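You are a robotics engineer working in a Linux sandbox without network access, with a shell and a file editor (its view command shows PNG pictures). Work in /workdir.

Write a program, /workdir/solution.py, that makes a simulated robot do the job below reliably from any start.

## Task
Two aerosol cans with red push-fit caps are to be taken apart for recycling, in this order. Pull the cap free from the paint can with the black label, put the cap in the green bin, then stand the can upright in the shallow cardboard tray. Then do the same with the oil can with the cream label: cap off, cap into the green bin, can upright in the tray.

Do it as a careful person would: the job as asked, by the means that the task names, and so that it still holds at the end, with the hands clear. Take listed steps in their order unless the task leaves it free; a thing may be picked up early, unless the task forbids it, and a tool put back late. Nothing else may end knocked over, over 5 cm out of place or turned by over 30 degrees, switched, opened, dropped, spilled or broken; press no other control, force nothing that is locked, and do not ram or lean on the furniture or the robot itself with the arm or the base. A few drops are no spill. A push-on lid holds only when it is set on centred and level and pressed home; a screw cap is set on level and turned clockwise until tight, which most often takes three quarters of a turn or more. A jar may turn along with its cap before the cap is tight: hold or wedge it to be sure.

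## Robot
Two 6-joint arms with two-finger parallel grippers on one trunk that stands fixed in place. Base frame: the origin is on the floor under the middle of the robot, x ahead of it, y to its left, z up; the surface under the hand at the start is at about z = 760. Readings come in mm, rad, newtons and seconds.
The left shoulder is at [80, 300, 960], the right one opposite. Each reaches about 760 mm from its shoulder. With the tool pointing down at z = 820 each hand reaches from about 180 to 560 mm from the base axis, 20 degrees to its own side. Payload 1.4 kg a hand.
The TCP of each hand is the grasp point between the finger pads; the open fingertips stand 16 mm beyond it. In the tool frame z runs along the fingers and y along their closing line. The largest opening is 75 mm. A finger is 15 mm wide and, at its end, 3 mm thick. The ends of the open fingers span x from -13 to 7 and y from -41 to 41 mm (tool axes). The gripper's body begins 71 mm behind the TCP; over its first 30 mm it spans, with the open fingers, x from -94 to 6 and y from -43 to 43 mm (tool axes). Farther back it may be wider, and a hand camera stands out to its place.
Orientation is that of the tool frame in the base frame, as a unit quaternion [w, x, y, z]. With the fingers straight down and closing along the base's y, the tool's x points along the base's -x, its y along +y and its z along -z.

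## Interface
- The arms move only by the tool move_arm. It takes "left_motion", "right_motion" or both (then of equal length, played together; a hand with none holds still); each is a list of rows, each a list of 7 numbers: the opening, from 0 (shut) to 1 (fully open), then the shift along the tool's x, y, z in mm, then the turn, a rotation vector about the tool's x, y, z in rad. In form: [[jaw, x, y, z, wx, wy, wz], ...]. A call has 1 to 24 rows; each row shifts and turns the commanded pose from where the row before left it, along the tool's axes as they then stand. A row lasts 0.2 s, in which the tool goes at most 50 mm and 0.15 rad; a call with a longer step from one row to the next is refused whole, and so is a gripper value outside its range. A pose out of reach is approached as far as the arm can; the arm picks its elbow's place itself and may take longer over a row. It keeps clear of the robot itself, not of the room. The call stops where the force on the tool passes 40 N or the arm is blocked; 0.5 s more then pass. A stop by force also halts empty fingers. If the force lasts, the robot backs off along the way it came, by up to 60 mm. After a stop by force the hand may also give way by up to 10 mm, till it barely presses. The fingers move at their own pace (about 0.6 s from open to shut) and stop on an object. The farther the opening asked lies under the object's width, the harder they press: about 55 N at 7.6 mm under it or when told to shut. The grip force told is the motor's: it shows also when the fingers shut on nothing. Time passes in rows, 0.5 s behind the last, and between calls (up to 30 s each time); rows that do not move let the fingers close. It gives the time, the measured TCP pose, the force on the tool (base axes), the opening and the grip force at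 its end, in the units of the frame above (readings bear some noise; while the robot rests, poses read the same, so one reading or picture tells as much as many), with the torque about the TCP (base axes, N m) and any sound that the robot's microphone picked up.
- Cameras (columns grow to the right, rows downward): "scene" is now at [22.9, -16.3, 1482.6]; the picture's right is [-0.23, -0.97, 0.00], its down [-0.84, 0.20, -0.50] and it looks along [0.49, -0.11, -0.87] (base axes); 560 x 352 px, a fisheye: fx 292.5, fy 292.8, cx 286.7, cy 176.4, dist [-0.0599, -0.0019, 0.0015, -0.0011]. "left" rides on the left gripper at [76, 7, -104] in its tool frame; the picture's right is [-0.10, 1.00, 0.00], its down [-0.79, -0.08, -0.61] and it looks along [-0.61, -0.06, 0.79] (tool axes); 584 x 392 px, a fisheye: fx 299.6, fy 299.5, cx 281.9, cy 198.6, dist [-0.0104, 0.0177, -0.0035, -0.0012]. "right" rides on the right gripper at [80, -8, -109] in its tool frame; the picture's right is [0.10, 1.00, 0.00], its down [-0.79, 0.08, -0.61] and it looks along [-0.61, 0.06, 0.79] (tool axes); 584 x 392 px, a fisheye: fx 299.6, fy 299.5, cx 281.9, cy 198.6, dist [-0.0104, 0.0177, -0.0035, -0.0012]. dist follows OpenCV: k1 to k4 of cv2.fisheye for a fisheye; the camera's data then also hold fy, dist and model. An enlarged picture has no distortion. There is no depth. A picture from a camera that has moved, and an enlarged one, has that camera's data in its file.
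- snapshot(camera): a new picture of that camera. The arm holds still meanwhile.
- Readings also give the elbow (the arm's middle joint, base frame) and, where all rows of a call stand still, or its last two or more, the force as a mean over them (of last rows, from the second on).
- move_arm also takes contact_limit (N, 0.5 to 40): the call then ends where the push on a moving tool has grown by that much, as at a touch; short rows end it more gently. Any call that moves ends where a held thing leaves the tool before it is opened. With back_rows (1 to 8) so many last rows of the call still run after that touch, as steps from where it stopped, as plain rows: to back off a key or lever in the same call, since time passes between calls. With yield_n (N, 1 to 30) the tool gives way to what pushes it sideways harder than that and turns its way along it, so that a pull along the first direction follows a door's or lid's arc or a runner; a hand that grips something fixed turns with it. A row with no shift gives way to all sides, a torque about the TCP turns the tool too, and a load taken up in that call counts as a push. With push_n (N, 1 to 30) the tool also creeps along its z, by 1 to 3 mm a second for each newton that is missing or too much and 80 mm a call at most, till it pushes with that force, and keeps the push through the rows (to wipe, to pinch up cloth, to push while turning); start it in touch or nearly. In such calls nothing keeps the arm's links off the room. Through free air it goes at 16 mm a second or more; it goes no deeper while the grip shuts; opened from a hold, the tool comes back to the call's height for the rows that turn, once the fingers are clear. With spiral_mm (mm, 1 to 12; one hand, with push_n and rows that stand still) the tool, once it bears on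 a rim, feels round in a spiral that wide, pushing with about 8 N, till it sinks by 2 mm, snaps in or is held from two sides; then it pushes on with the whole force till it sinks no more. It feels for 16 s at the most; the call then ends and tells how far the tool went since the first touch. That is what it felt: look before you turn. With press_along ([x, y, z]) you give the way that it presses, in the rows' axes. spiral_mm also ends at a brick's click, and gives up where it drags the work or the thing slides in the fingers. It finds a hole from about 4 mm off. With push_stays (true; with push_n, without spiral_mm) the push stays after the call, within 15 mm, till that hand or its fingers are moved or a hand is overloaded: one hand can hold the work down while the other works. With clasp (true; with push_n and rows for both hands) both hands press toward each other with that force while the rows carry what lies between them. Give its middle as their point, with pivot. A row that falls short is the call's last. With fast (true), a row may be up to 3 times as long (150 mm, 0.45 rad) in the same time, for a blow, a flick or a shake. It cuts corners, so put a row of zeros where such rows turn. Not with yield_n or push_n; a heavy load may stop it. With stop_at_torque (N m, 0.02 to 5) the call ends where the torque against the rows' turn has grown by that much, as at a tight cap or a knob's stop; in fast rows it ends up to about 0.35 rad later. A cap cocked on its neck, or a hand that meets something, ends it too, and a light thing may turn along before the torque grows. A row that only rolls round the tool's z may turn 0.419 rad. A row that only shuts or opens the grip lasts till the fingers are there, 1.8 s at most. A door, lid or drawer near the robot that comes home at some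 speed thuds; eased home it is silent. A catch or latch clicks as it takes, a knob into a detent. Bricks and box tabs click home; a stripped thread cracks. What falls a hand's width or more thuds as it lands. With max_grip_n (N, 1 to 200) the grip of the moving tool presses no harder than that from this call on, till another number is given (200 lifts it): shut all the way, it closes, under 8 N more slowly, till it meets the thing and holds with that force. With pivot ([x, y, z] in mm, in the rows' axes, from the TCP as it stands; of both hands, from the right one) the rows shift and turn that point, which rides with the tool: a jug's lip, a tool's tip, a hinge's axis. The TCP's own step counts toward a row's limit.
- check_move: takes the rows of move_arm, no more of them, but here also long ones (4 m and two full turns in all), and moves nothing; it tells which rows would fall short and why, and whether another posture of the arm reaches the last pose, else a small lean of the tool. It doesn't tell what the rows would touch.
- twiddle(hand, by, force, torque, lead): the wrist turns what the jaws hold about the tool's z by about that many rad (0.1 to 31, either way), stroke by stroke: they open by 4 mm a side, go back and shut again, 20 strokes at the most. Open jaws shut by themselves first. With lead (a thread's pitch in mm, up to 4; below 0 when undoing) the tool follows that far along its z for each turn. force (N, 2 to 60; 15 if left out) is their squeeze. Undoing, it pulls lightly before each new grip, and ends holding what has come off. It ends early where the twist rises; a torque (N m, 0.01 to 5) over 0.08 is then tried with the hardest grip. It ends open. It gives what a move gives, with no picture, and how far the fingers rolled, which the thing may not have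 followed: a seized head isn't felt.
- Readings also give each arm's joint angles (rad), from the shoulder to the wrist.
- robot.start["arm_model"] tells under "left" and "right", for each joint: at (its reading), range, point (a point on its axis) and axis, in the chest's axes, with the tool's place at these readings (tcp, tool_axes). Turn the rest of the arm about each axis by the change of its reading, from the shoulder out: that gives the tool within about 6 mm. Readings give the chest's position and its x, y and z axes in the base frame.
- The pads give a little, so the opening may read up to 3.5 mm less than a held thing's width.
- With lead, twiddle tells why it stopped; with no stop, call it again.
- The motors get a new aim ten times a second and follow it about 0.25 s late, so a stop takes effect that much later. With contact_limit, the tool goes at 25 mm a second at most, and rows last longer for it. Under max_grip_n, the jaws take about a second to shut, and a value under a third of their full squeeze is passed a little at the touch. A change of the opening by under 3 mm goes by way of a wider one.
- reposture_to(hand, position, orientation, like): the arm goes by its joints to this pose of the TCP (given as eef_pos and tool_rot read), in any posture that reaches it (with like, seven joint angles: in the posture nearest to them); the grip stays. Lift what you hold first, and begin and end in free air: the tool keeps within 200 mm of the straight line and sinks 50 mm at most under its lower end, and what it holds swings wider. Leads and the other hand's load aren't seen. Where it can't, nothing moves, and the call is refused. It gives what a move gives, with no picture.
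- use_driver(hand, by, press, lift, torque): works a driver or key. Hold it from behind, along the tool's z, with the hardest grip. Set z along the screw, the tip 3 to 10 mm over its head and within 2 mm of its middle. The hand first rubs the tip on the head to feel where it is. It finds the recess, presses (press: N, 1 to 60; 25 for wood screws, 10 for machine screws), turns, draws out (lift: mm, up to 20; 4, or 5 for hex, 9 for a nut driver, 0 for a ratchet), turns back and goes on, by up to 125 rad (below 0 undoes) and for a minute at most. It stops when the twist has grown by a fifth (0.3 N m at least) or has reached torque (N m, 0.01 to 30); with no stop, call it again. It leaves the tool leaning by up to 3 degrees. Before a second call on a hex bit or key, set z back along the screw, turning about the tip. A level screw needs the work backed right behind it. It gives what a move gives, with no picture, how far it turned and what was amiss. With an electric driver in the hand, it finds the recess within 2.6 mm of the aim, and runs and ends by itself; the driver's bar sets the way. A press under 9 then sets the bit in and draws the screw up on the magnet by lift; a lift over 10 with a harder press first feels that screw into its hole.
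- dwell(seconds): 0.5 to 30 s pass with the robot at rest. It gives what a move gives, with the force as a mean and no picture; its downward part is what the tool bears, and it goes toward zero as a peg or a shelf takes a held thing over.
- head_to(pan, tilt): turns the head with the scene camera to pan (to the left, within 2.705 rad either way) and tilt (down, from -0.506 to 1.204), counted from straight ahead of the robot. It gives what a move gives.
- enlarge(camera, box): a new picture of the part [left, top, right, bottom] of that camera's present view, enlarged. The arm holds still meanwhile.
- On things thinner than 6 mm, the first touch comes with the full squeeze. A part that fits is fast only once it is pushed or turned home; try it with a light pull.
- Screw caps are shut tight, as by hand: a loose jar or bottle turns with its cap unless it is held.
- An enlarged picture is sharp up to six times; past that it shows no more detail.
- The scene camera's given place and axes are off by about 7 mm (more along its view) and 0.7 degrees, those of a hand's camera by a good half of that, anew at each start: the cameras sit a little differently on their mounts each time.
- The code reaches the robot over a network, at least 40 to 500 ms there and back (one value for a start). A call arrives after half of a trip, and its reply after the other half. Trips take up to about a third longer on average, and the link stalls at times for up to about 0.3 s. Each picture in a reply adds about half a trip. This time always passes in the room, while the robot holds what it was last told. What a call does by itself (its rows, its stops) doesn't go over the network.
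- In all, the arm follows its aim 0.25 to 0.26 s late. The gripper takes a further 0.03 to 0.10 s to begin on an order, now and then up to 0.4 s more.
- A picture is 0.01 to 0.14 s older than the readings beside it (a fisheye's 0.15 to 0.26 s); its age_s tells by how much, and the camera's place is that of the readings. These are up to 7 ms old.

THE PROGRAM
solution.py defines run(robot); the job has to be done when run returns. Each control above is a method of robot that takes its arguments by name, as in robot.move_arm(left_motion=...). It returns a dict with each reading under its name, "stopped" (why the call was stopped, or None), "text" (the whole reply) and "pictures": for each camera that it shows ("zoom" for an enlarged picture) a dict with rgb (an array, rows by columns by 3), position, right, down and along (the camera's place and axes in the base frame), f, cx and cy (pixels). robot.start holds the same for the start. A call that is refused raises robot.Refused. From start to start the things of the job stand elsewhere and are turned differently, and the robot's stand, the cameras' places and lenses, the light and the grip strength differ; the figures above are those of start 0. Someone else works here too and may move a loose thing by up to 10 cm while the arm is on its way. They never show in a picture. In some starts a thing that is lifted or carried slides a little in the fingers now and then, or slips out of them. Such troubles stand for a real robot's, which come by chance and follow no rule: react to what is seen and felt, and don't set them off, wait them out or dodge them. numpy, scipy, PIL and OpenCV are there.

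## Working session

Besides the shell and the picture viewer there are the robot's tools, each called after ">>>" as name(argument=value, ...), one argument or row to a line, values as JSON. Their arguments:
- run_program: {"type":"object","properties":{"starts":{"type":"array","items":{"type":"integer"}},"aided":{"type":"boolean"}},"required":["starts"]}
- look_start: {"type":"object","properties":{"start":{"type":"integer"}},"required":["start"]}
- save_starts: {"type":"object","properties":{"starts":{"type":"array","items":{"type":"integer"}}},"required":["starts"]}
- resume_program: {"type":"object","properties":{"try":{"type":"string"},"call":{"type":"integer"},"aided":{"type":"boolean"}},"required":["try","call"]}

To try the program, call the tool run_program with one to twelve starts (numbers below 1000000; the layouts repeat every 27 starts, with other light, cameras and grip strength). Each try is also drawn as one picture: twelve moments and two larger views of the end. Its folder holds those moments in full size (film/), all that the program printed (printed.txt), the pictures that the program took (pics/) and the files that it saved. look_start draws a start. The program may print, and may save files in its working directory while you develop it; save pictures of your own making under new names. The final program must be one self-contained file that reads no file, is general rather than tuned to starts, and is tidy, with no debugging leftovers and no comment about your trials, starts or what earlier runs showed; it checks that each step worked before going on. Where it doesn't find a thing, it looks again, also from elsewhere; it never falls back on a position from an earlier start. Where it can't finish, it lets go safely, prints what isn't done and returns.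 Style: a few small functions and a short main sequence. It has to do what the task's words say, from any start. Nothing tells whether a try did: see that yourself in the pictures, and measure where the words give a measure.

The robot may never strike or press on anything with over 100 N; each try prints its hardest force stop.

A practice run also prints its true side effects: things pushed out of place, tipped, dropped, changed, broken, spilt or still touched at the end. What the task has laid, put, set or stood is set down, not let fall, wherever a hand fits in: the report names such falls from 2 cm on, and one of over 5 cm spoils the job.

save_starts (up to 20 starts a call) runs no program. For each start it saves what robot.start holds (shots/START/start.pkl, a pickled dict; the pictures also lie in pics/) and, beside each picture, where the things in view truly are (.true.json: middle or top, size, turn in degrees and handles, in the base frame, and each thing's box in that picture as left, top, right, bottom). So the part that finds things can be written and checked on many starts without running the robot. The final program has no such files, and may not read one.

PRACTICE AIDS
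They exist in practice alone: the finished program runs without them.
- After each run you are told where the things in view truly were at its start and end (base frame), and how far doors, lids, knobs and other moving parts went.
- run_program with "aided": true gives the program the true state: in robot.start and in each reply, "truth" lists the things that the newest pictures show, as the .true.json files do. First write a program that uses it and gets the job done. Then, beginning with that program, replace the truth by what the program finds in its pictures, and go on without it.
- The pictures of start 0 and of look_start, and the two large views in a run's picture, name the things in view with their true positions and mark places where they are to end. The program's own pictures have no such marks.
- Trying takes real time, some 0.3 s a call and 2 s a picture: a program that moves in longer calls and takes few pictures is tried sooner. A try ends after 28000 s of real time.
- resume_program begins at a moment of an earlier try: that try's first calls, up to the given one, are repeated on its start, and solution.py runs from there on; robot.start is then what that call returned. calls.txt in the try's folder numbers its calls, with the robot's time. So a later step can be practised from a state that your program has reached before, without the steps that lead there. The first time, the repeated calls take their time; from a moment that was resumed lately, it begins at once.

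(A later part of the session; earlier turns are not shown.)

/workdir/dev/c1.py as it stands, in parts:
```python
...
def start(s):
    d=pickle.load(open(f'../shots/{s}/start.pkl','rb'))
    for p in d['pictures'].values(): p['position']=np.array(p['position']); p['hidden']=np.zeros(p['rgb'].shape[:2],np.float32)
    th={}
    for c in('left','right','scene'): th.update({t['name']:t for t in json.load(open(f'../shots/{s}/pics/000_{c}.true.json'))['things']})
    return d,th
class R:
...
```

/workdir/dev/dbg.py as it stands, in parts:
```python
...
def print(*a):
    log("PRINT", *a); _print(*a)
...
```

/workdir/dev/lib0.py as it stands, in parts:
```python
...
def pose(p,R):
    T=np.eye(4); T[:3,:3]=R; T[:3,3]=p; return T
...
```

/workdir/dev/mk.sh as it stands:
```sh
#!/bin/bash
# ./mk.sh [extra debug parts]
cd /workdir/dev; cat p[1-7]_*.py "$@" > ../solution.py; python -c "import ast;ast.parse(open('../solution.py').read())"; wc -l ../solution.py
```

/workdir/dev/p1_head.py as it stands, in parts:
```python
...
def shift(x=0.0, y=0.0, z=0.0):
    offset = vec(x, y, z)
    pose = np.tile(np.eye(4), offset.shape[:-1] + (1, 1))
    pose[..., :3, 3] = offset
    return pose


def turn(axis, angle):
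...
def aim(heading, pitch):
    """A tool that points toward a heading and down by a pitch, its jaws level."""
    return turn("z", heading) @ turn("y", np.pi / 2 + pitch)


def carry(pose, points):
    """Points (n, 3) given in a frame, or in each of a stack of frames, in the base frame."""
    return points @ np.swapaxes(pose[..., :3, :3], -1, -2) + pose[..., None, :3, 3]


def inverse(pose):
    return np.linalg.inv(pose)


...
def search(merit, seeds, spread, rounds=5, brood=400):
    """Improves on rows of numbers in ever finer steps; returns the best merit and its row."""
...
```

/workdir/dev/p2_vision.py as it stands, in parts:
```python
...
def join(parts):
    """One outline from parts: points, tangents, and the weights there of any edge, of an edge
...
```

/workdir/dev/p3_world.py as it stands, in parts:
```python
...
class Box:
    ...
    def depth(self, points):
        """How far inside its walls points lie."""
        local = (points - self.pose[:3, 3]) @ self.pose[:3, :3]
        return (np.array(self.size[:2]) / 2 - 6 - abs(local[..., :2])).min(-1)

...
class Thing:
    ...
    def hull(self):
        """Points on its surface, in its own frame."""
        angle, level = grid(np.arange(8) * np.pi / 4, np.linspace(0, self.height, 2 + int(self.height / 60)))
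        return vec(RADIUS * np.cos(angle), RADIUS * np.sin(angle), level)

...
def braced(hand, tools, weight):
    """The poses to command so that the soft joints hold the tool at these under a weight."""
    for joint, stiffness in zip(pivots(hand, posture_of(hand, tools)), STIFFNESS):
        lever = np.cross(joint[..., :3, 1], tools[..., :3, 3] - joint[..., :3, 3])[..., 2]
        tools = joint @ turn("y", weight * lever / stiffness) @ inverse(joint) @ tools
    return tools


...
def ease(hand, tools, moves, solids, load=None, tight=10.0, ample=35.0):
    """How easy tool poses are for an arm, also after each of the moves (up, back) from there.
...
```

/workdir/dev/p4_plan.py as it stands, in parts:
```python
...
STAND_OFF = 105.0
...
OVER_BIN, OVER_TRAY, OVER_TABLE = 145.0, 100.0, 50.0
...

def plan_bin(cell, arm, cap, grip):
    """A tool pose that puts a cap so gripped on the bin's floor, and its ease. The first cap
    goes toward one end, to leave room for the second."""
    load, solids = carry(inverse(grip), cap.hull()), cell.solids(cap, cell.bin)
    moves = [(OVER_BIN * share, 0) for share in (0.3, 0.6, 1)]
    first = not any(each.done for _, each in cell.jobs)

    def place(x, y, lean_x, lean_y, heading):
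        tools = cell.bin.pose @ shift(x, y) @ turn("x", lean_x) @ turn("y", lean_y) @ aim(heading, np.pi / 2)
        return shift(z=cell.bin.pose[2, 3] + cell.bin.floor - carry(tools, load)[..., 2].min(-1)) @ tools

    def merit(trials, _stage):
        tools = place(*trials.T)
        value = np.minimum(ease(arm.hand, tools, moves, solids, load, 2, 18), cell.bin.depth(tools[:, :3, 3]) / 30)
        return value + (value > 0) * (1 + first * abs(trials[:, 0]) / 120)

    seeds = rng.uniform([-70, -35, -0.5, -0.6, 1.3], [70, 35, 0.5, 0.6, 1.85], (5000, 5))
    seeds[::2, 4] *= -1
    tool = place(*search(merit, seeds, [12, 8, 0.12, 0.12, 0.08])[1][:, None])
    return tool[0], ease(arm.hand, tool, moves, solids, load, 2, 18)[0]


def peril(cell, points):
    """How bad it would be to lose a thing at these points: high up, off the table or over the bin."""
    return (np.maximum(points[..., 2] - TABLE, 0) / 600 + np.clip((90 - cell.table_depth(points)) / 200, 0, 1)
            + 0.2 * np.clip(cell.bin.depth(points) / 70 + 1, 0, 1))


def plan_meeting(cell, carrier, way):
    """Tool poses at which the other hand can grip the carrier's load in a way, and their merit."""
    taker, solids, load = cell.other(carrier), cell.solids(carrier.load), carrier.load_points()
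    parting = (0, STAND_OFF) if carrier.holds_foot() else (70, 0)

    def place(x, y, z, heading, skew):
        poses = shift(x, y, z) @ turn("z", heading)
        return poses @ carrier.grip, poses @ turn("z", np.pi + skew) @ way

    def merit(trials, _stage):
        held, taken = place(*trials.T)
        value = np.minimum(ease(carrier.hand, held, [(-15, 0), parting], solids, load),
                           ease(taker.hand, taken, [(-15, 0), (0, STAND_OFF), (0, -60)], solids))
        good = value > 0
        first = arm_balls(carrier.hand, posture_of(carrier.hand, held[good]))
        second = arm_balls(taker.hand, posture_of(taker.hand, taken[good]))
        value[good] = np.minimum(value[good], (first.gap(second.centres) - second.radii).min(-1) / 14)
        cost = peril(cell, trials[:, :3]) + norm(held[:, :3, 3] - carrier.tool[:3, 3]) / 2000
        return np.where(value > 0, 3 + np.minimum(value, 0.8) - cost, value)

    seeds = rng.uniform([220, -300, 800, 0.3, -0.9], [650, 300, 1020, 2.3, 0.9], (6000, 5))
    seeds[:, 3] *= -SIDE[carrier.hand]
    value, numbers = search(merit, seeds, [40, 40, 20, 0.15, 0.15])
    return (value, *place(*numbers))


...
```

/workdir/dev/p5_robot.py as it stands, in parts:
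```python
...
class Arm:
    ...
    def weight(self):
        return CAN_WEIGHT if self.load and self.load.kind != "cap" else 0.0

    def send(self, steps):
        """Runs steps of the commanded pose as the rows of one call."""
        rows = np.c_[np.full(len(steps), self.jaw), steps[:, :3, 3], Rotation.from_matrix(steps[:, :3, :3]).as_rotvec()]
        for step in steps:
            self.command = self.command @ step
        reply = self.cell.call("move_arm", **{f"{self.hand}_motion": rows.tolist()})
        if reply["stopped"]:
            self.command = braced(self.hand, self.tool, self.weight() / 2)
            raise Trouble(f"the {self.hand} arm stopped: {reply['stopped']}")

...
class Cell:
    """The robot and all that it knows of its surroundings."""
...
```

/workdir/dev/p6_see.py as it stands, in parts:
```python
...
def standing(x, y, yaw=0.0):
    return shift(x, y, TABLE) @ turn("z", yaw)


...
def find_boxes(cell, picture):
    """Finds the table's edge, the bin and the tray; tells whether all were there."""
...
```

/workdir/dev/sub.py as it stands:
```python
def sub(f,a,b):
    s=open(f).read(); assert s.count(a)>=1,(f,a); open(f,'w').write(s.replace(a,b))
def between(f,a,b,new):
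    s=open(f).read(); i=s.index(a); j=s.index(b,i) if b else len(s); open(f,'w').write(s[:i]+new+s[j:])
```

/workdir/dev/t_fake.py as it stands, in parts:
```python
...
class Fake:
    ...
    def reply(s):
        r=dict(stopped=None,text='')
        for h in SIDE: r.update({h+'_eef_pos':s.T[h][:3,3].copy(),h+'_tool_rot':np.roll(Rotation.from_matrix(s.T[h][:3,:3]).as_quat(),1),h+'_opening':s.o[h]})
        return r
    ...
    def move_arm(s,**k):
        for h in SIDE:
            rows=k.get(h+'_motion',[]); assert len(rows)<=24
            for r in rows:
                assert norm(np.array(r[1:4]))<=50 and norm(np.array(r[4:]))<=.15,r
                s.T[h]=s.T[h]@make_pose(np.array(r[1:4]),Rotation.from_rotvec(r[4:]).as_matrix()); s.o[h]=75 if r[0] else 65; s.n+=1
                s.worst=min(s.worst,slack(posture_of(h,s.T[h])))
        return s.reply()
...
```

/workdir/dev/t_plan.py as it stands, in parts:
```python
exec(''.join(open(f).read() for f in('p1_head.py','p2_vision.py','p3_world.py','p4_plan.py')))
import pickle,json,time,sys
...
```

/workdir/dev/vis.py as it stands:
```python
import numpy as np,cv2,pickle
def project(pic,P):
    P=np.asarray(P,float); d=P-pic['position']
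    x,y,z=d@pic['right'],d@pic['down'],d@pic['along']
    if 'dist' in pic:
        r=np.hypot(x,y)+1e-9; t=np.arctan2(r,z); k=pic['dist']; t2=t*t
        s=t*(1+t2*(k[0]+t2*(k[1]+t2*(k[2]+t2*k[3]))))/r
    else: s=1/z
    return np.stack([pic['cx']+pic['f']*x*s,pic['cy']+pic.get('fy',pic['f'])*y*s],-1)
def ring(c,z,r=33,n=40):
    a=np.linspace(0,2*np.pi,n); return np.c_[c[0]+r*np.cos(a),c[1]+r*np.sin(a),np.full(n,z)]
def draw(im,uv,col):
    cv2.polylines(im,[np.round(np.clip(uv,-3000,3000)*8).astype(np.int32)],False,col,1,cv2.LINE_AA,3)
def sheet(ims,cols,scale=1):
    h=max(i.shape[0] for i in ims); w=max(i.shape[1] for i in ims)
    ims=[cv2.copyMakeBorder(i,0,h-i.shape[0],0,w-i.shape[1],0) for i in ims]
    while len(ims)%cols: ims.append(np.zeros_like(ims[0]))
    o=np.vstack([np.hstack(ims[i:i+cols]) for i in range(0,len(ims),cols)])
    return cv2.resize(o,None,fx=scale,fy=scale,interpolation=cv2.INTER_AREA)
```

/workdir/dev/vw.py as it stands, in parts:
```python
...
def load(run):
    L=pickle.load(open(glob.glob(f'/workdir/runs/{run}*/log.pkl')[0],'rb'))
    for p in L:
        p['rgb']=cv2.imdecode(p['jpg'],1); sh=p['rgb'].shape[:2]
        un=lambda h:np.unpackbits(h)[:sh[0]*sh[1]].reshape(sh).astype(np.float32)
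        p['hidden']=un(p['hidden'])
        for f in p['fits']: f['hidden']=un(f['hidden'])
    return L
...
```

```bash
cd /workdir/dev && awk '$1>400 && $1<449' ../runs/017_start1/out.txt | cut -c1-400; cat ../runs/01[4-8]*/out.txt | grep TEXT | cut -c14-330 | sed 's/[0-9][0-9.]*/N/g' | sort | uniq -c | sort -rn | head
```

```text
 400.3    mv r 1 [397.  117.5 989. ] off [-1.2  2.4 -5.2] [-0.4  0.3  0.3] F [-2. -3.  0.] op 64.6
 400.3 pull_cap oil can oil can's cap
 402.3    mv r 6 [398.6 116.5 992.1] off [ 0.4  3.9 41.3] [ 6.3 -4.2  0.3] F [ 1.  2. -4.] op 64.6
 404.4    mv l 7 [ 388.5  106.  1117.1] off [-1.  -2.3 15.2] [-2.  -0.8 -0.2] F [-4.  2. -8.] op 64.0
 406.6    mv l 7 [ 388.6  104.9 1130.7] off [-1.2 -3.4 21.5] [-2.7 -1.4 -0.2] F [ -4.   1. -10.] op 64.0
 408.8    mv l 7 [ 389.4  103.5 1148.3] off [-2.  -4.1 23.8] [-3.5 -2.4 -0.5] F [ -3.   1. -11.] op 64.0
 410.9    mv l 7 [ 389.9  102.7 1166. ] off [-2.6 -5.4 25.9] [-3.8 -3.4 -0.6] F [ -4.   1. -12.] op 64.0
 412.5    mv l 7 [ 390.3  101.4 1177. ] off [-3.  -6.2 34.8] [-4.2 -4.2 -0.6] F [ -4.   2. -15.] op 64.0
 413.6    mv l 7 [ 390.2  101.4 1177.1] off [-3.  -8.3 54.6] [-4.1 -4.2 -0.7] F [ 1.  2. -8.] op 64.0
 414.8    mv l 7 [ 389.8  101.8 1177.9] off [ -2.6 -10.8  73.7] [-4.1 -4.2 -0.7] F [ -4.   2. -15.] op 64.0
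 415.9    mv l 7 [ 389.3  101.5 1179. ] off [ -2.2 -12.7  92.5] [-4.1 -4.  -1. ] F [ 6.  1. -2.] op 64.0
 417.1    mv l 7 [ 388.8  101.6 1180. ] off [ -1.8 -14.9 111.4] [-4.1 -4.  -1. ] F [ -2.   1. -12.] op 64.0
 418.3    mv l 7 [ 388.7  101.7 1180.1] off [ -1.7 -17.1 131.2] [-4.1 -4.  -1. ] F [ 5.  1. -3.] op 64.0
 422.0    mv l 15 [ 418.9  110.8 1039.3] off [-31.3  -2.9  53.2] [ 3.2 12.7 -0.7] F [2. 1. 9.] op 64.0
 422.0    TEXT ['heard: pop']
 422.0 PRINT the oil can's cap does not come off
 423.8 survey
 426.2   fit 24 scene green bin/ 1.20 [407.5 -80.9  33.2]
 426.2   fit 24 scene tray/ 0.40 [ 662.5 -352.3   68.3]
 426.2   fit 24 scene paint can/bare 0.49 [ 640.9 -477.5]
 426.2 pull_cap oil can oil can's cap
 429.3    mv r 7 [393.8  92.4 920.1] off [ 8.6 13.4 54.1] [ 8.6 -6.  -0.2] F [-2. -1. -5.] op 64.3
 432.8    mv l 14 [ 425.   110.4 1005.3] off [-2.7  4.7 70.2] [4.1 4.2 1.4] F [-3. -1.  6.] op 64.0
 435.0    mv l 7 [ 423.5  114.3 1010.6] off [ 1.1  1.9 84.7] [3.  2.8 1.1] F [-3. -0.  0.] op 64.0
 437.2    mv l 7 [ 422.4  117.5 1022. ] off [ 4.5 -0.1 93.1] [2.2 1.3 0.8] F [-4. -1. -1.] op 64.0
 439.3    mv l 7 [ 425.1  121.7 1036.4] off [ 4.1 -3.2 98.6] [ 1.4  0.4 -0.1] F [-3.  0. -2.] op 64.0
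 441.5    mv l 7 [ 428.4  125.9 1056. ] off [ 3.1 -6.2 98.8] [ 1.   0.6 -0.5] F [-3. -0. -3.] op 64.0
 443.8    mv l 7 [ 431.6  129.2 1075.4] off [ 2.2 -8.4 99.2] [ 0.8  0.7 -0.8] F [-3. -1. -2.] op 64.0
 446.0    mv l 7 [ 433.2  129.6 1093.6] off [  2.9  -7.6 100.9] [ 0.6  0.9 -0.8] F [-3. -1. -3.] op 64.0
 448.1    mv l 7 [ 435.6  131.4 1114.2] off [  2.7  -8.3 100.1] [ 0.6  1.  -0.8] F [-4. -0. -3.] op 64.0
 448.1 put_in_bin left [380. -77. 799.]p70
    142 T ['stops so far: N']
      5 T ['heard: pop']
      4 T ['stops so far: N', 'stopped in row N (right hand): the arm was blocked; the commanded pose is now the measured one']
      1 T ['stopped in row N (right hand): the arm was blocked; the commanded pose is now the measured one']
      1 T ['stopped in row N (left hand): the force on the tool passed its limit at N N (the readings are from after the stop); the commanded pose is now the measured one']
      1 T ['heard: pop', 'stops so far: N']
```

```bash
cd /workdir/runs/017_start1 && ls; awk '{print}' calls.txt | grep -n " 41[0-9]\.\| 41[0-9] " | cut -c1-300 | head -5; python - <<'E'
import pickle
d=pickle.load(open('/workdir/shots/0/start.pkl','rb')); print(d['text'][:1500]); print({k:(v['range']) for k,v in enumerate(d['arm_model']['left']['joints'])} if 'joints' in d['arm_model']['left'] else d['arm_model']['left'].keys())
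E
grep -rhi "short" /workdir/runs/*/printed.txt | cut -c1-250 | head -5
```

```text
calls.txt
film
film.png
log.pkl
out.txt
pics
printed.txt
solution.py
168:168 410.9 s move_arm
169:169 412.5 s move_arm
170:170 413.6 s move_arm
171:171 414.8 s move_arm
172:172 415.9 s move_arm
clock: 0.0
left_eef_pos: [306.4, 300.9, 884.7]
left_tool_rot: [0.002, 0.003, 1.0, 0.004]
left_force: [-0.6, 0.7, 1.1]
left_wrist_torque: [0.01, 0.0, 0.02]
left_opening: 74.9
left_grip_force: 0.1
left_joint angles: [0.002, 0.138, 0.0, 2.065, 0.934, 1.578, -0.003]
left_elbow: [115.9, 299.9, 1220.9]
right_eef_pos: [498.2, -301.9, 876.6]
right_tool_rot: [0.004, -0.003, 1.0, -0.003]
right_force: [0.1, -0.1, 0.3]
right_wrist_torque: [0.03, 0.0, -0.03]
right_opening: 74.9
right_grip_force: 0.0
right_joint angles: [0.0, 0.908, 0.0, 0.925, 1.3, 1.578, -0.005]
right_elbow: [287.8, -300.0, 1123.0]
chest position: [0.1, 0.2, 960.0]
chest axes: [[1.0, 0.0, 0.0], [0.0, 1.0, 0.0], [0.0, 0.0, 1.0]]
head pan, tilt: [-0.232, 1.045]
dict_keys(['at', 'range', 'point', 'axis', 'slides', 'tcp', 'tool_axes'])
{'stopped': None, 'text': 'right hand would fall short: row 1, 2 (row 1: joint 4 at its end (1 is at the shoulder); short by 1.0 mm and 1.484 rad; no clear posture reaches the last pose from here)', 'right hand would fall short': 'row 1, 2 (row 1: jo
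    log(name, *filter(None, map(_short, a)))
```

```bash
cd /workdir && cat > solution.py <<'E'
def run(robot):
    base=set(robot.start)
    def show(r):
        print([ (k,r[k]) for k in r if k not in base], r['left_eef_pos'], r['text'].count('\n'))
    print(robot.start['text'].count('\n'), robot.start['arm_model']['left']['range'])
    show(robot.move_arm(left_motion=[[1,0,0,-45,0,0,0]]*8+[[1,0,0,0,0,0,0]]*2))
    show(robot.move_arm(left_motion=[[1,0,0,20,0,0,0]]*3+[[1,0,0,0,0,0,0]]*2))
    r=robot.enlarge(camera='scene',box=[300,100,380,190]); print({k:(v.shape if k=='rgb' else v) for k,v in r['pictures']['zoom'].items()}, list(r))
    r=robot.enlarge(camera='scene',box=[100,50,460,300]); print({k:(v.shape if k=='rgb' else v) for k,v in r['pictures']['zoom'].items()})
E
```

```text
(no output)
```

>>> run_program(
  starts=[0],
  aided=true,
)

```text
start 0: the program ran to its end; ended at 3 s after 4 calls; force stops 0; side effects: none; picture: runs/019_start0/film.png
truly, at the start (base frame, mm): spray can middle [431.0, -304.0, 849.0], turned -13.0 degrees; lid middle [431.0, -304.0, 933.0], turned -13.0 degrees; small cardboard tray middle [792.0, -72.0, 796.0], turned -76.0 degrees; penetrating oil can middle [443.0, 337.0, 841.0], turned -128.0 degrees; lid middle [443.0, 337.0, 913.0], turned -128.0 degrees; parts bin middle [442.0, -6.0, 822.0], turned 174.0 degrees
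truly, at the end (base frame, mm): spray can middle [431.0, -304.0, 849.0], turned -13.0 degrees; lid middle [431.0, -304.0, 933.0], turned -13.0 degrees; bin green top [442.0, -6.0, 764.0], turned 174.0 degrees; small cardboard tray middle [792.0, -72.0, 796.0], turned -76.0 degrees; penetrating oil can middle [443.0, 337.0, 841.0], turned -128.0 degrees; lid middle [443.0, 337.0, 913.0], turned -128.0 degrees; parts bin middle [442.0, -6.0, 822.0], turned 174.0 degrees
19 [[-2.58309, 3.01942], [-1.53589, 2.05949], [0.0, 0.0], [0.03491, 3.05433], [-1.53589, 1.53589], [0.03491, 3.10669], [-2.05949, 2.05949]]
[('left hand out of reach, approached as far as the arm can', 'row 4 (row 4: joint 4 at its end (1 is at the shoulder); short by 30.0 mm and 0.0 rad)'), ("left joints allow a turn about the tool's z of", [2.094, -2.094])] [305.0, 300.3, 1034.4] 21
[('left_mean force', [4.65, 0.78, 1.77]), ('right_mean force', [-0.02, 0.08, 0.13]), ("left joints allow a turn about the tool's z of", [2.094, -2.094])] [306.6, 300.5, 973.5] 22
{'position': array([  22.9,  -16.3, 1482.6]), 'right': array([-0.2293, -0.9733,  0.    ]), 'down': array([-0.8425,  0.1985, -0.5008]), 'along': array([ 0.4875, -0.1149, -0.8655]), 'f': 1705.6, 'cx': -51.2, 'cy': 477.3, 'age_s': 0.223, 'rgb': (560, 560, 3)} ['stopped', 'text', '5.83 times; it has an f, cx and cy of its own', 'truth', 'pictures']
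{'position': array([  22.9,  -16.3, 1482.6]), 'right': array([-0.2293, -0.9733,  0.    ]), 'down': array([-0.8425,  0.1985, -0.5008]), 'along': array([ 0.4875, -0.1149, -0.8655]), 'f': 344.8, 'cx': 295.1, 'cy': 282.6, 'age_s': 0.213, 'rgb': (560, 560, 3)}
```

```bash
cd /workdir/dev && cat > ed.py <<'E'
from sub import *
# resync when rows fall short
sub('p5_robot.py','''        if reply["stopped"]:
            self.command = braced(self.hand, self.tool, self.weight() / 2)
            raise''','''        if reply["stopped"] or "out of reach" in reply["text"]:
            self.command = braced(self.hand, self.tool, self.weight() * 0.8)
        if reply["stopped"]:
            raise''')
# bin plan
between('p4_plan.py','def plan_bin(','def peril(','''def plan_bin(cell, arm, cap, grip):
    """A tool pose that puts a cap so gripped on the bin's floor, and its ease. The first cap
    goes toward one end, to leave room for the second."""
    load, solids = carry(inverse(grip), cap.hull()), cell.solids(cap, cell.bin)
    moves = [(OVER_BIN * share, 0) for share in (0.3, 0.6, 1)]
    first = not any(each.done for _, each in cell.jobs)

    def place(x, y, lean_x, lean_y, heading):
        tools = cell.bin.pose @ shift(x, y) @ turn("x", lean_x) @ turn("y", lean_y) @ aim(heading, np.pi / 2)
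        return shift(z=cell.bin.pose[2, 3] + cell.bin.floor - carry(tools, load)[..., 2].min(-1)) @ tools

    def easy(tools):
        return np.minimum(ease(arm.hand, tools, moves, solids, load, 2, 18), cell.bin.depth(carry(tools, load)).min(-1) / 18)

    def merit(trials, _stage):
        value = easy(place(*trials.T))
        return value + (value > 0) * (1 + first * np.minimum(abs(trials[:, 0]), 55) / 120)

    seeds = np.random.default_rng(0).uniform([-65, -30, -0.5, -0.6, 1.3], [65, 30, 0.5, 0.6, 1.85], (6000, 5))
    seeds[::2, 4] *= -1
    tool = place(*search(merit, seeds, [12, 8, 0.12, 0.12, 0.08], rounds=7)[1][:, None])
    return tool[0], easy(tool)[0]


''')
sub('p4_plan.py','else (70, 0)','else (90, 0)')
sub('p4_plan.py','[(-15, 0), parting]','[(-35, 0), parting]')
sub('p4_plan.py','[(-15, 0), (0, STAND_OFF), (0, -60)]','[(-35, 0), (0, STAND_OFF), (0, -60)]')
E
python ed.py; ./mk.sh; cat > c4.py <<'E'
from c1 import *
for s in range(int(sys.argv[1]),27,2):
    d,th=start(s); c=Cell(R(d)); p=d['pictures']['scene']; find_boxes(c,p); t=th['small cardboard tray']; c.tray.pose=standing(*t['centre'][:2],np.radians(t['yaw']))
    if 'parts bin' in th: t=th['parts bin']; c.bin.pose=standing(*t['centre'][:2],np.radians(t['yaw']-90))@turn('z',np.pi/2*0)
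    for (can,_),n in zip(c.jobs,('spray can','penetrating oil can')): can.pose=standing(*th[n]['centre'][:2])
    c.jobs[0][0].pose=standing(2000,0)
    if 'parts bin' in th: c.bin.pose=standing(*t['centre'][:2],np.radians(t['yaw']-90))
    out=f"{s:2d} bin{c.bin.pose[:2,3].round()} paint y{th['spray can']['centre'][1]:.0f} oil y{th['penetrating oil can']['centre'][1]:.0f}"
    for front in(65,125):
        c.bin.front=front; out+=' |'
        for a in c.arms:
            cap=c.jobs[0][1]; out+=' '+'/'.join(f"{plan_bin(c,a,replace(cap),shift(z=cap.height/2)@aim(0,.8))[1]:.2f}" for _ in range(2))
    print(out,flush=True)
E
python - <<'E'
import json
for t in json.load(open('/workdir/shots/0/pics/000_scene.true.json'))['things']: print(t)
E
```

```text
1249 ../solution.py
{'name': 'spray can', 'centre': [431.0, -304.0, 849.0], 'size': [66.0, 66.0, 179.0], 'yaw': -13.0, 'tilt': 0, 'foot_top_z': [760.0, 939.0], 'box': [337, 129, 369, 168]}
{'name': 'lid', 'centre': [431.0, -304.0, 933.0], 'size': [66.0, 66.0, 51.0], 'yaw': -13.0, 'tilt': 0, 'foot_top_z': [907.0, 959.0], 'box': [344, 106, 374, 139]}
{'name': 'small cardboard tray', 'centre': [792.0, -72.0, 796.0], 'size': [385.0, 385.0, 72.0], 'yaw': -76.0, 'tilt': 0, 'foot_top_z': [760.0, 832.0], 'box': [179, 37, 326, 133]}
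{'name': 'penetrating oil can', 'centre': [443.0, 337.0, 841.0], 'size': [66.0, 66.0, 162.0], 'yaw': -128.0, 'tilt': 0, 'foot_top_z': [760.0, 921.0], 'box': [131, 190, 150, 209]}
{'name': 'lid', 'centre': [443.0, 337.0, 913.0], 'size': [66.0, 66.0, 46.0], 'yaw': -128.0, 'tilt': 0, 'foot_top_z': [890.0, 936.0], 'box': [109, 158, 131, 173]}
{'name': 'parts bin', 'centre': [442.0, -6.0, 822.0], 'size': [150.0, 235.0, 125.0], 'yaw': 174.0, 'tilt': 0, 'foot_top_z': [760.0, 885.0], 'handles': [[454.0, 108.0, 825.0]], 'box': [197, 124, 294, 203]}
```

```bash
cd /workdir/dev && export OMP_NUM_THREADS=1 OPENBLAS_NUM_THREADS=1; time (python c4.py 0 > o0.txt & python c4.py 1 > o1.txt; wait); sort -n o0.txt o1.txt | sed 's/  */ /g'
```

```text
 0 bin[442. -6.] paint y-304 oil y337 | 0.55/0.55 0.53/0.53 | 0.52/0.52 0.52/0.52
 1 bin[412. -82.] paint y-194 oil y193 | 0.52/0.52 0.54/0.53 | 0.52/0.52 0.52/0.52
 2 bin[445. -50.] paint y-221 oil y230 | 0.50/0.49 0.55/0.56 | 0.49/0.50 0.53/0.50
 3 bin[ 373. -131.] paint y-426 oil y182 | 0.54/0.55 0.55/0.55 | 0.47/0.45 0.52/0.52
 4 bin[390. 113.] paint y-166 oil y309 | 0.54/0.53 0.46/0.47 | 0.53/0.53 0.47/0.47
 5 bin[ 421. -166.] paint y-541 oil y153 | 0.15/0.18 0.55/0.55 | 0.23/0.14 0.51/0.53
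 6 bin[463. -54.] paint y-251 oil y256 | 0.53/0.53 0.54/0.54 | 0.45/0.46 0.52/0.52
 7 bin[400. 308.] paint y139 oil y566 | 0.55/0.55 -0.00/-0.00 | 0.51/0.52 -0.00/-0.00
 8 bin[ 369. -222.] paint y-563 oil y12 | -0.00/-0.00 0.55/0.55 | -0.00/-0.00 0.53/0.52
 9 bin[ 405. -114.] paint y-458 oil y106 | 0.53/0.54 0.54/0.55 | 0.44/0.45 0.52/0.53
10 bin[ 380. -239.] paint y-459 oil y55 | 0.21/-0.00 0.55/0.56 | -0.00/-0.00 0.52/0.52
11 bin[390. 133.] paint y-223 oil y397 | 0.55/0.55 0.55/0.53 | 0.51/0.52 0.40/0.40
12 bin[420. 88.] paint y-138 oil y427 | 0.55/0.54 0.52/0.55 | 0.52/0.53 0.43/0.43
13 bin[ 435. -121.] paint y-401 oil y199 | 0.49/0.47 0.55/0.55 | 0.31/0.29 0.52/0.52
14 bin[477. 78.] paint y-201 oil y214 | 0.56/0.55 0.23/0.24 | 0.53/0.53 0.24/0.24
15 bin[378. 50.] paint y-249 oil y333 | 0.55/0.55 0.56/0.55 | 0.53/0.52 0.52/0.53
16 bin[533. 41.] paint y-168 oil y334 | 0.45/0.46 0.25/0.14 | 0.43/0.44 0.13/0.21
17 bin[401. -56.] paint y-270 oil y144 | 0.55/0.56 0.53/0.55 | 0.51/0.53 0.53/0.53
18 bin[450. -11.] paint y-199 oil y201 | 0.52/0.52 0.55/0.55 | 0.52/0.52 0.52/0.52
19 bin[500. 46.] paint y-241 oil y218 | 0.52/0.53 0.52/0.50 | 0.52/0.52 0.30/0.30
20 bin[450. 97.] paint y-81 oil y378 | 0.55/0.55 0.51/0.51 | 0.52/0.52 0.35/0.33
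21 bin[400. 157.] paint y-90 oil y476 | 0.55/0.55 0.52/0.51 | 0.51/0.52 0.28/0.41
22 bin[430. 33.] paint y-359 oil y281 | 0.55/0.55 0.55/0.56 | 0.52/0.52 0.52/0.52
23 bin[411. 52.] paint y-218 oil y238 | 0.55/0.53 0.55/0.55 | 0.52/0.52 0.53/0.51
24 bin[ 478. -121.] paint y-431 oil y201 | 0.18/0.14 0.56/0.54 | 0.15/0.18 0.52/0.52
25 bin[443. -50.] paint y-367 oil y281 | 0.49/0.50 0.55/0.55 | 0.50/0.49 0.53/0.53
26 bin[ 355. -142.] paint y-393 oil y209 | 0.42/0.41 0.55/0.55 | 0.42/0.40 0.52/0.52
real	1m5.853s
user	2m2.293s
sys	0m4.718s
```

```bash
cd /workdir/dev && L=../runs/017_start0/out.txt; grep -n "hand_over" $L | head -2; awk '/hand_over/{f=1} f{print; n++} n>62{exit}' $L | cut -c1-140 | sed -n '8,62p'; python vw.py 017_start0:10,11,12,13,14,16
```

```text
121: 176.8 hand_over left
 199.3   fit 11 right paint can/bare 0.35 [10.7  4.7 23.1  1.2 -8.2]
 202.2    mv r 10 [ 550.3 -106.2 1141. ] off [ 3.7  1.9 -5.9] [0.1 0.4 0.2] F [-2. -2.  0.] op 74.9
 203.6    mv r 4 [ 553.  -106.2 1136.8] off [ 2.6  1.  -7.5] [-0.2  0.8 -0. ] F [-1. -1.  1.] op 74.9
 203.6   fit 12 right paint can/bare 0.30 [ 2.7 -7.  -5.2  1.7 -0.8]
 205.5    mv r 5 [ 558.2 -109.5 1126.4] off [ 3.3 -0.2 -4.5] [0.3 0.4 0.1] F [-2.  0.  1.] op 74.9
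 205.5   fit 13 right paint can/bare 0.31 [16.2  2.  -8.2  0.6 -2.3]
 207.9    mv r 8 [ 582.7  -82.9 1112.3] off [ 7.7 -0.7 -0.2] [ 0.3 -0.7 -0.9] F [-6. -1. -2.] op 74.9
 209.2    mv r 4 [ 585.8  -82.2 1113.7] off [ 9.  -1.9  2.7] [ 0.4 -1.3 -1.4] F [-5. -1. -1.] op 74.9
 210.6    mv r 4 [ 587.5  -81.8 1115.6] off [ 8.6 -3.5  3.7] [ 0.1 -1.6 -1.6] F [-3. -0. -0.] op 74.9
 212.3    mv r 6 [ 602.6  -69.3 1115.4] off [ 9.1 -3.5 -0.4] [-0.1 -0.9 -1.6] F [-6. -2. -2.] op 74.9
 213.7    mv r 4 [ 603.2  -68.7 1114.8] off [ 9.1 -4.1 -3.9] [-0.3 -0.2 -1.6] F [-5. -0. -1.] op 74.9
 215.0    mv r 4 [ 603.9  -68.1 1113.7] off [ 8.3 -5.3 -6.4] [-0.6  0.1 -1.7] F [-5. -0. -1.] op 74.9
 216.5    mv r 1 [ 601.8  -63.7 1113.4] off [10.4 -9.7 -6.1] [-0.6 -0.  -2.5] F [-7. -1.  1.] op 62.6
 218.2    mv r 6 [ 600.8  -62.4 1117. ] off [ 4.5 -0.2 41.3] [ 2.1 -6.8 -0.4] F [ 2.  0. -0.] op 62.6
 220.0    mv l 6 [ 583.   -85.9 1018.3] off [-1.2 -0.8  1.6] [-0.1 -0.1 -0.2] F [-5.  2. -1.] op 64.8
 221.4    mv l 1 [ 583.4  -85.6 1018.4] off [-1.6 -1.1  1.5] [-0.2 -0.2 -0.4] F [ 1. -0.  0.] op 74.9
 223.7    mv l 9 [ 567.1   15.6 1014.6] off [-1.2  1.5  6.6] [-0.1 -0.7 -0.1] F [ 5. -2. -1.] op 74.9
 229.0    mv l 20 [ 378.1  398.5 1078.3] off [-2.8  0.4 -2.6] [-0.2  0.5  0.2] F [ 2. -0.  1.] op 74.9
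 233.5    mv l 20 [  67.7  594.6 1086. ] off [-1.6  0.3  0.2] [0.  0.2 0.1] F [ 1. -0. -2.] op 74.9
 238.3    mv r 15 [ 702.2 -202.7  999.3] off [13.4 -1.2 36.4] [ 0.9 -6.  -0.5] F [-8. -1.  0.] op 62.6
 240.4   fit 14 scene tray/ 0.42 [788.7 -62.4  14.7]
 240.4 stand right [ 704. -206.  888.]p25
 240.4 set_down right [ 704. -206.  888.]p25
 242.6    mv r 7 [ 705.2 -207.1  978.2] off [12.1  0.3 27.5] [ 0.9 -5.6 -0.1] F [ 0. -1. -0.] op 62.6
 244.6    mv r 7 [ 709.3 -205.6  964.8] off [ 6.8  0.3 10.9] [ 0.3 -2.6  0.2] F [-1.  1.  0.] op 62.6
 246.5    mv r 7 [ 711.  -204.4  962.7] off [ -0.3  -1.  -17. ] [-0.6  1.6  0.2] F [-2. -0.  3.] op 62.6
 248.5    mv r 7 [ 713.8 -204.1  959.8] off [-10.1  -2.5 -44.1] [-1.5  6.2  0.1] F [-1. -1.  4.] op 62.6
 250.4    mv r 7 [ 717.2 -203.1  957. ] off [-23.4  -5.1 -71.3] [-2.5 11.1  0.1] F [0. 0. 7.] op 62.6
 252.9    mv r 7 [ 720.6 -202.4  958.7] off [ -40.    -8.4 -103. ] [-3.9 17.   0.1] F [-0.  1.  0.] op 62.6
 252.9    TEXT ['stopped in row 7 (right hand): the arm was blocked; the commanded pose is now the measured one']
 252.9 PRINT the right arm stopped: stopped in row 7 (right hand): the arm was blocked; the commanded pose is now the measured one
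 254.4 withdraw left
 255.9    mv l 4 [  68.8  594.7 1086.8] off [-0.9  0.  -0.2] [ 0.  -0.   0.1] F [-1. -0. -0.] op 74.9
 255.9 withdraw right
 257.9    mv r 7 [ 719.1 -202.5  984.4] off [10.6  1.4 75.9] [  1.8 -11.4   0. ] F [-3. -0.  0.] op 62.6
 257.9 survey
 260.0   fit 15 scene green bin/ 1.07 [446.7  28.7  79.1]
 260.0   fit 15 scene tray/ 0.43 [788.  -63.2  14.8]
 260.0   fit 15 scene oil can/capped 1.13 [435.1 352.3]
 263.9    mv r 8 [ 702.8 -209.7  964. ] off [11.6  1.4 71.6] [  1.9 -10.7   0.4] F [8. 1. 0.] op 62.6
 266.0   fit 16 scene tray/ 0.43 [788.4 -62.4  14.6]
 266.0 stand right [ 703. -210.  888.]p25
 266.0 set_down right [ 703. -210.  888.]p25
 268.2    mv r 7 [ 706.5 -207.6  963.5] off [ 7.7 -0.9 42.1] [ 1.  -6.7  0.1] F [7. 1. 0.] op 62.6
 270.2    mv r 7 [ 706.4 -207.9  962.1] off [ 4.  -2.9 13.5] [-0.1 -2.5 -0.4] F [4. 1. 3.] op 62.6
 272.1    mv r 7 [ 706.5 -208.3  960. ] off [  0.1  -4.5 -14.4] [-1.1  1.4 -0.6] F [-1.  0.  5.] op 62.6
 272.1 PRINT the paint can did not come to rest where it should
 273.7 withdraw left
 275.0    mv l 4 [  70.5  594.5 1086.6] off [-1.5  0.2  0.2] [ 0.  0. -0.] F [-1.  0. -2.] op 74.9
 275.0 withdraw right
 277.4    mv r 9 [ 705.3 -207.6  989.4] off [11.2  0.6 70.2] [  1.5 -11.   -0.1] F [-5. -1. -1.] op 62.6
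 277.4 survey
 279.5   fit 17 scene green bin/ 1.08 [446.9  28.7  79.3]
 279.5   fit 17 scene tray/ 0.43 [787.  -63.3  14.8]
 279.5   fit 17 scene oil can/capped 1.13 [435.2 352.2]
```

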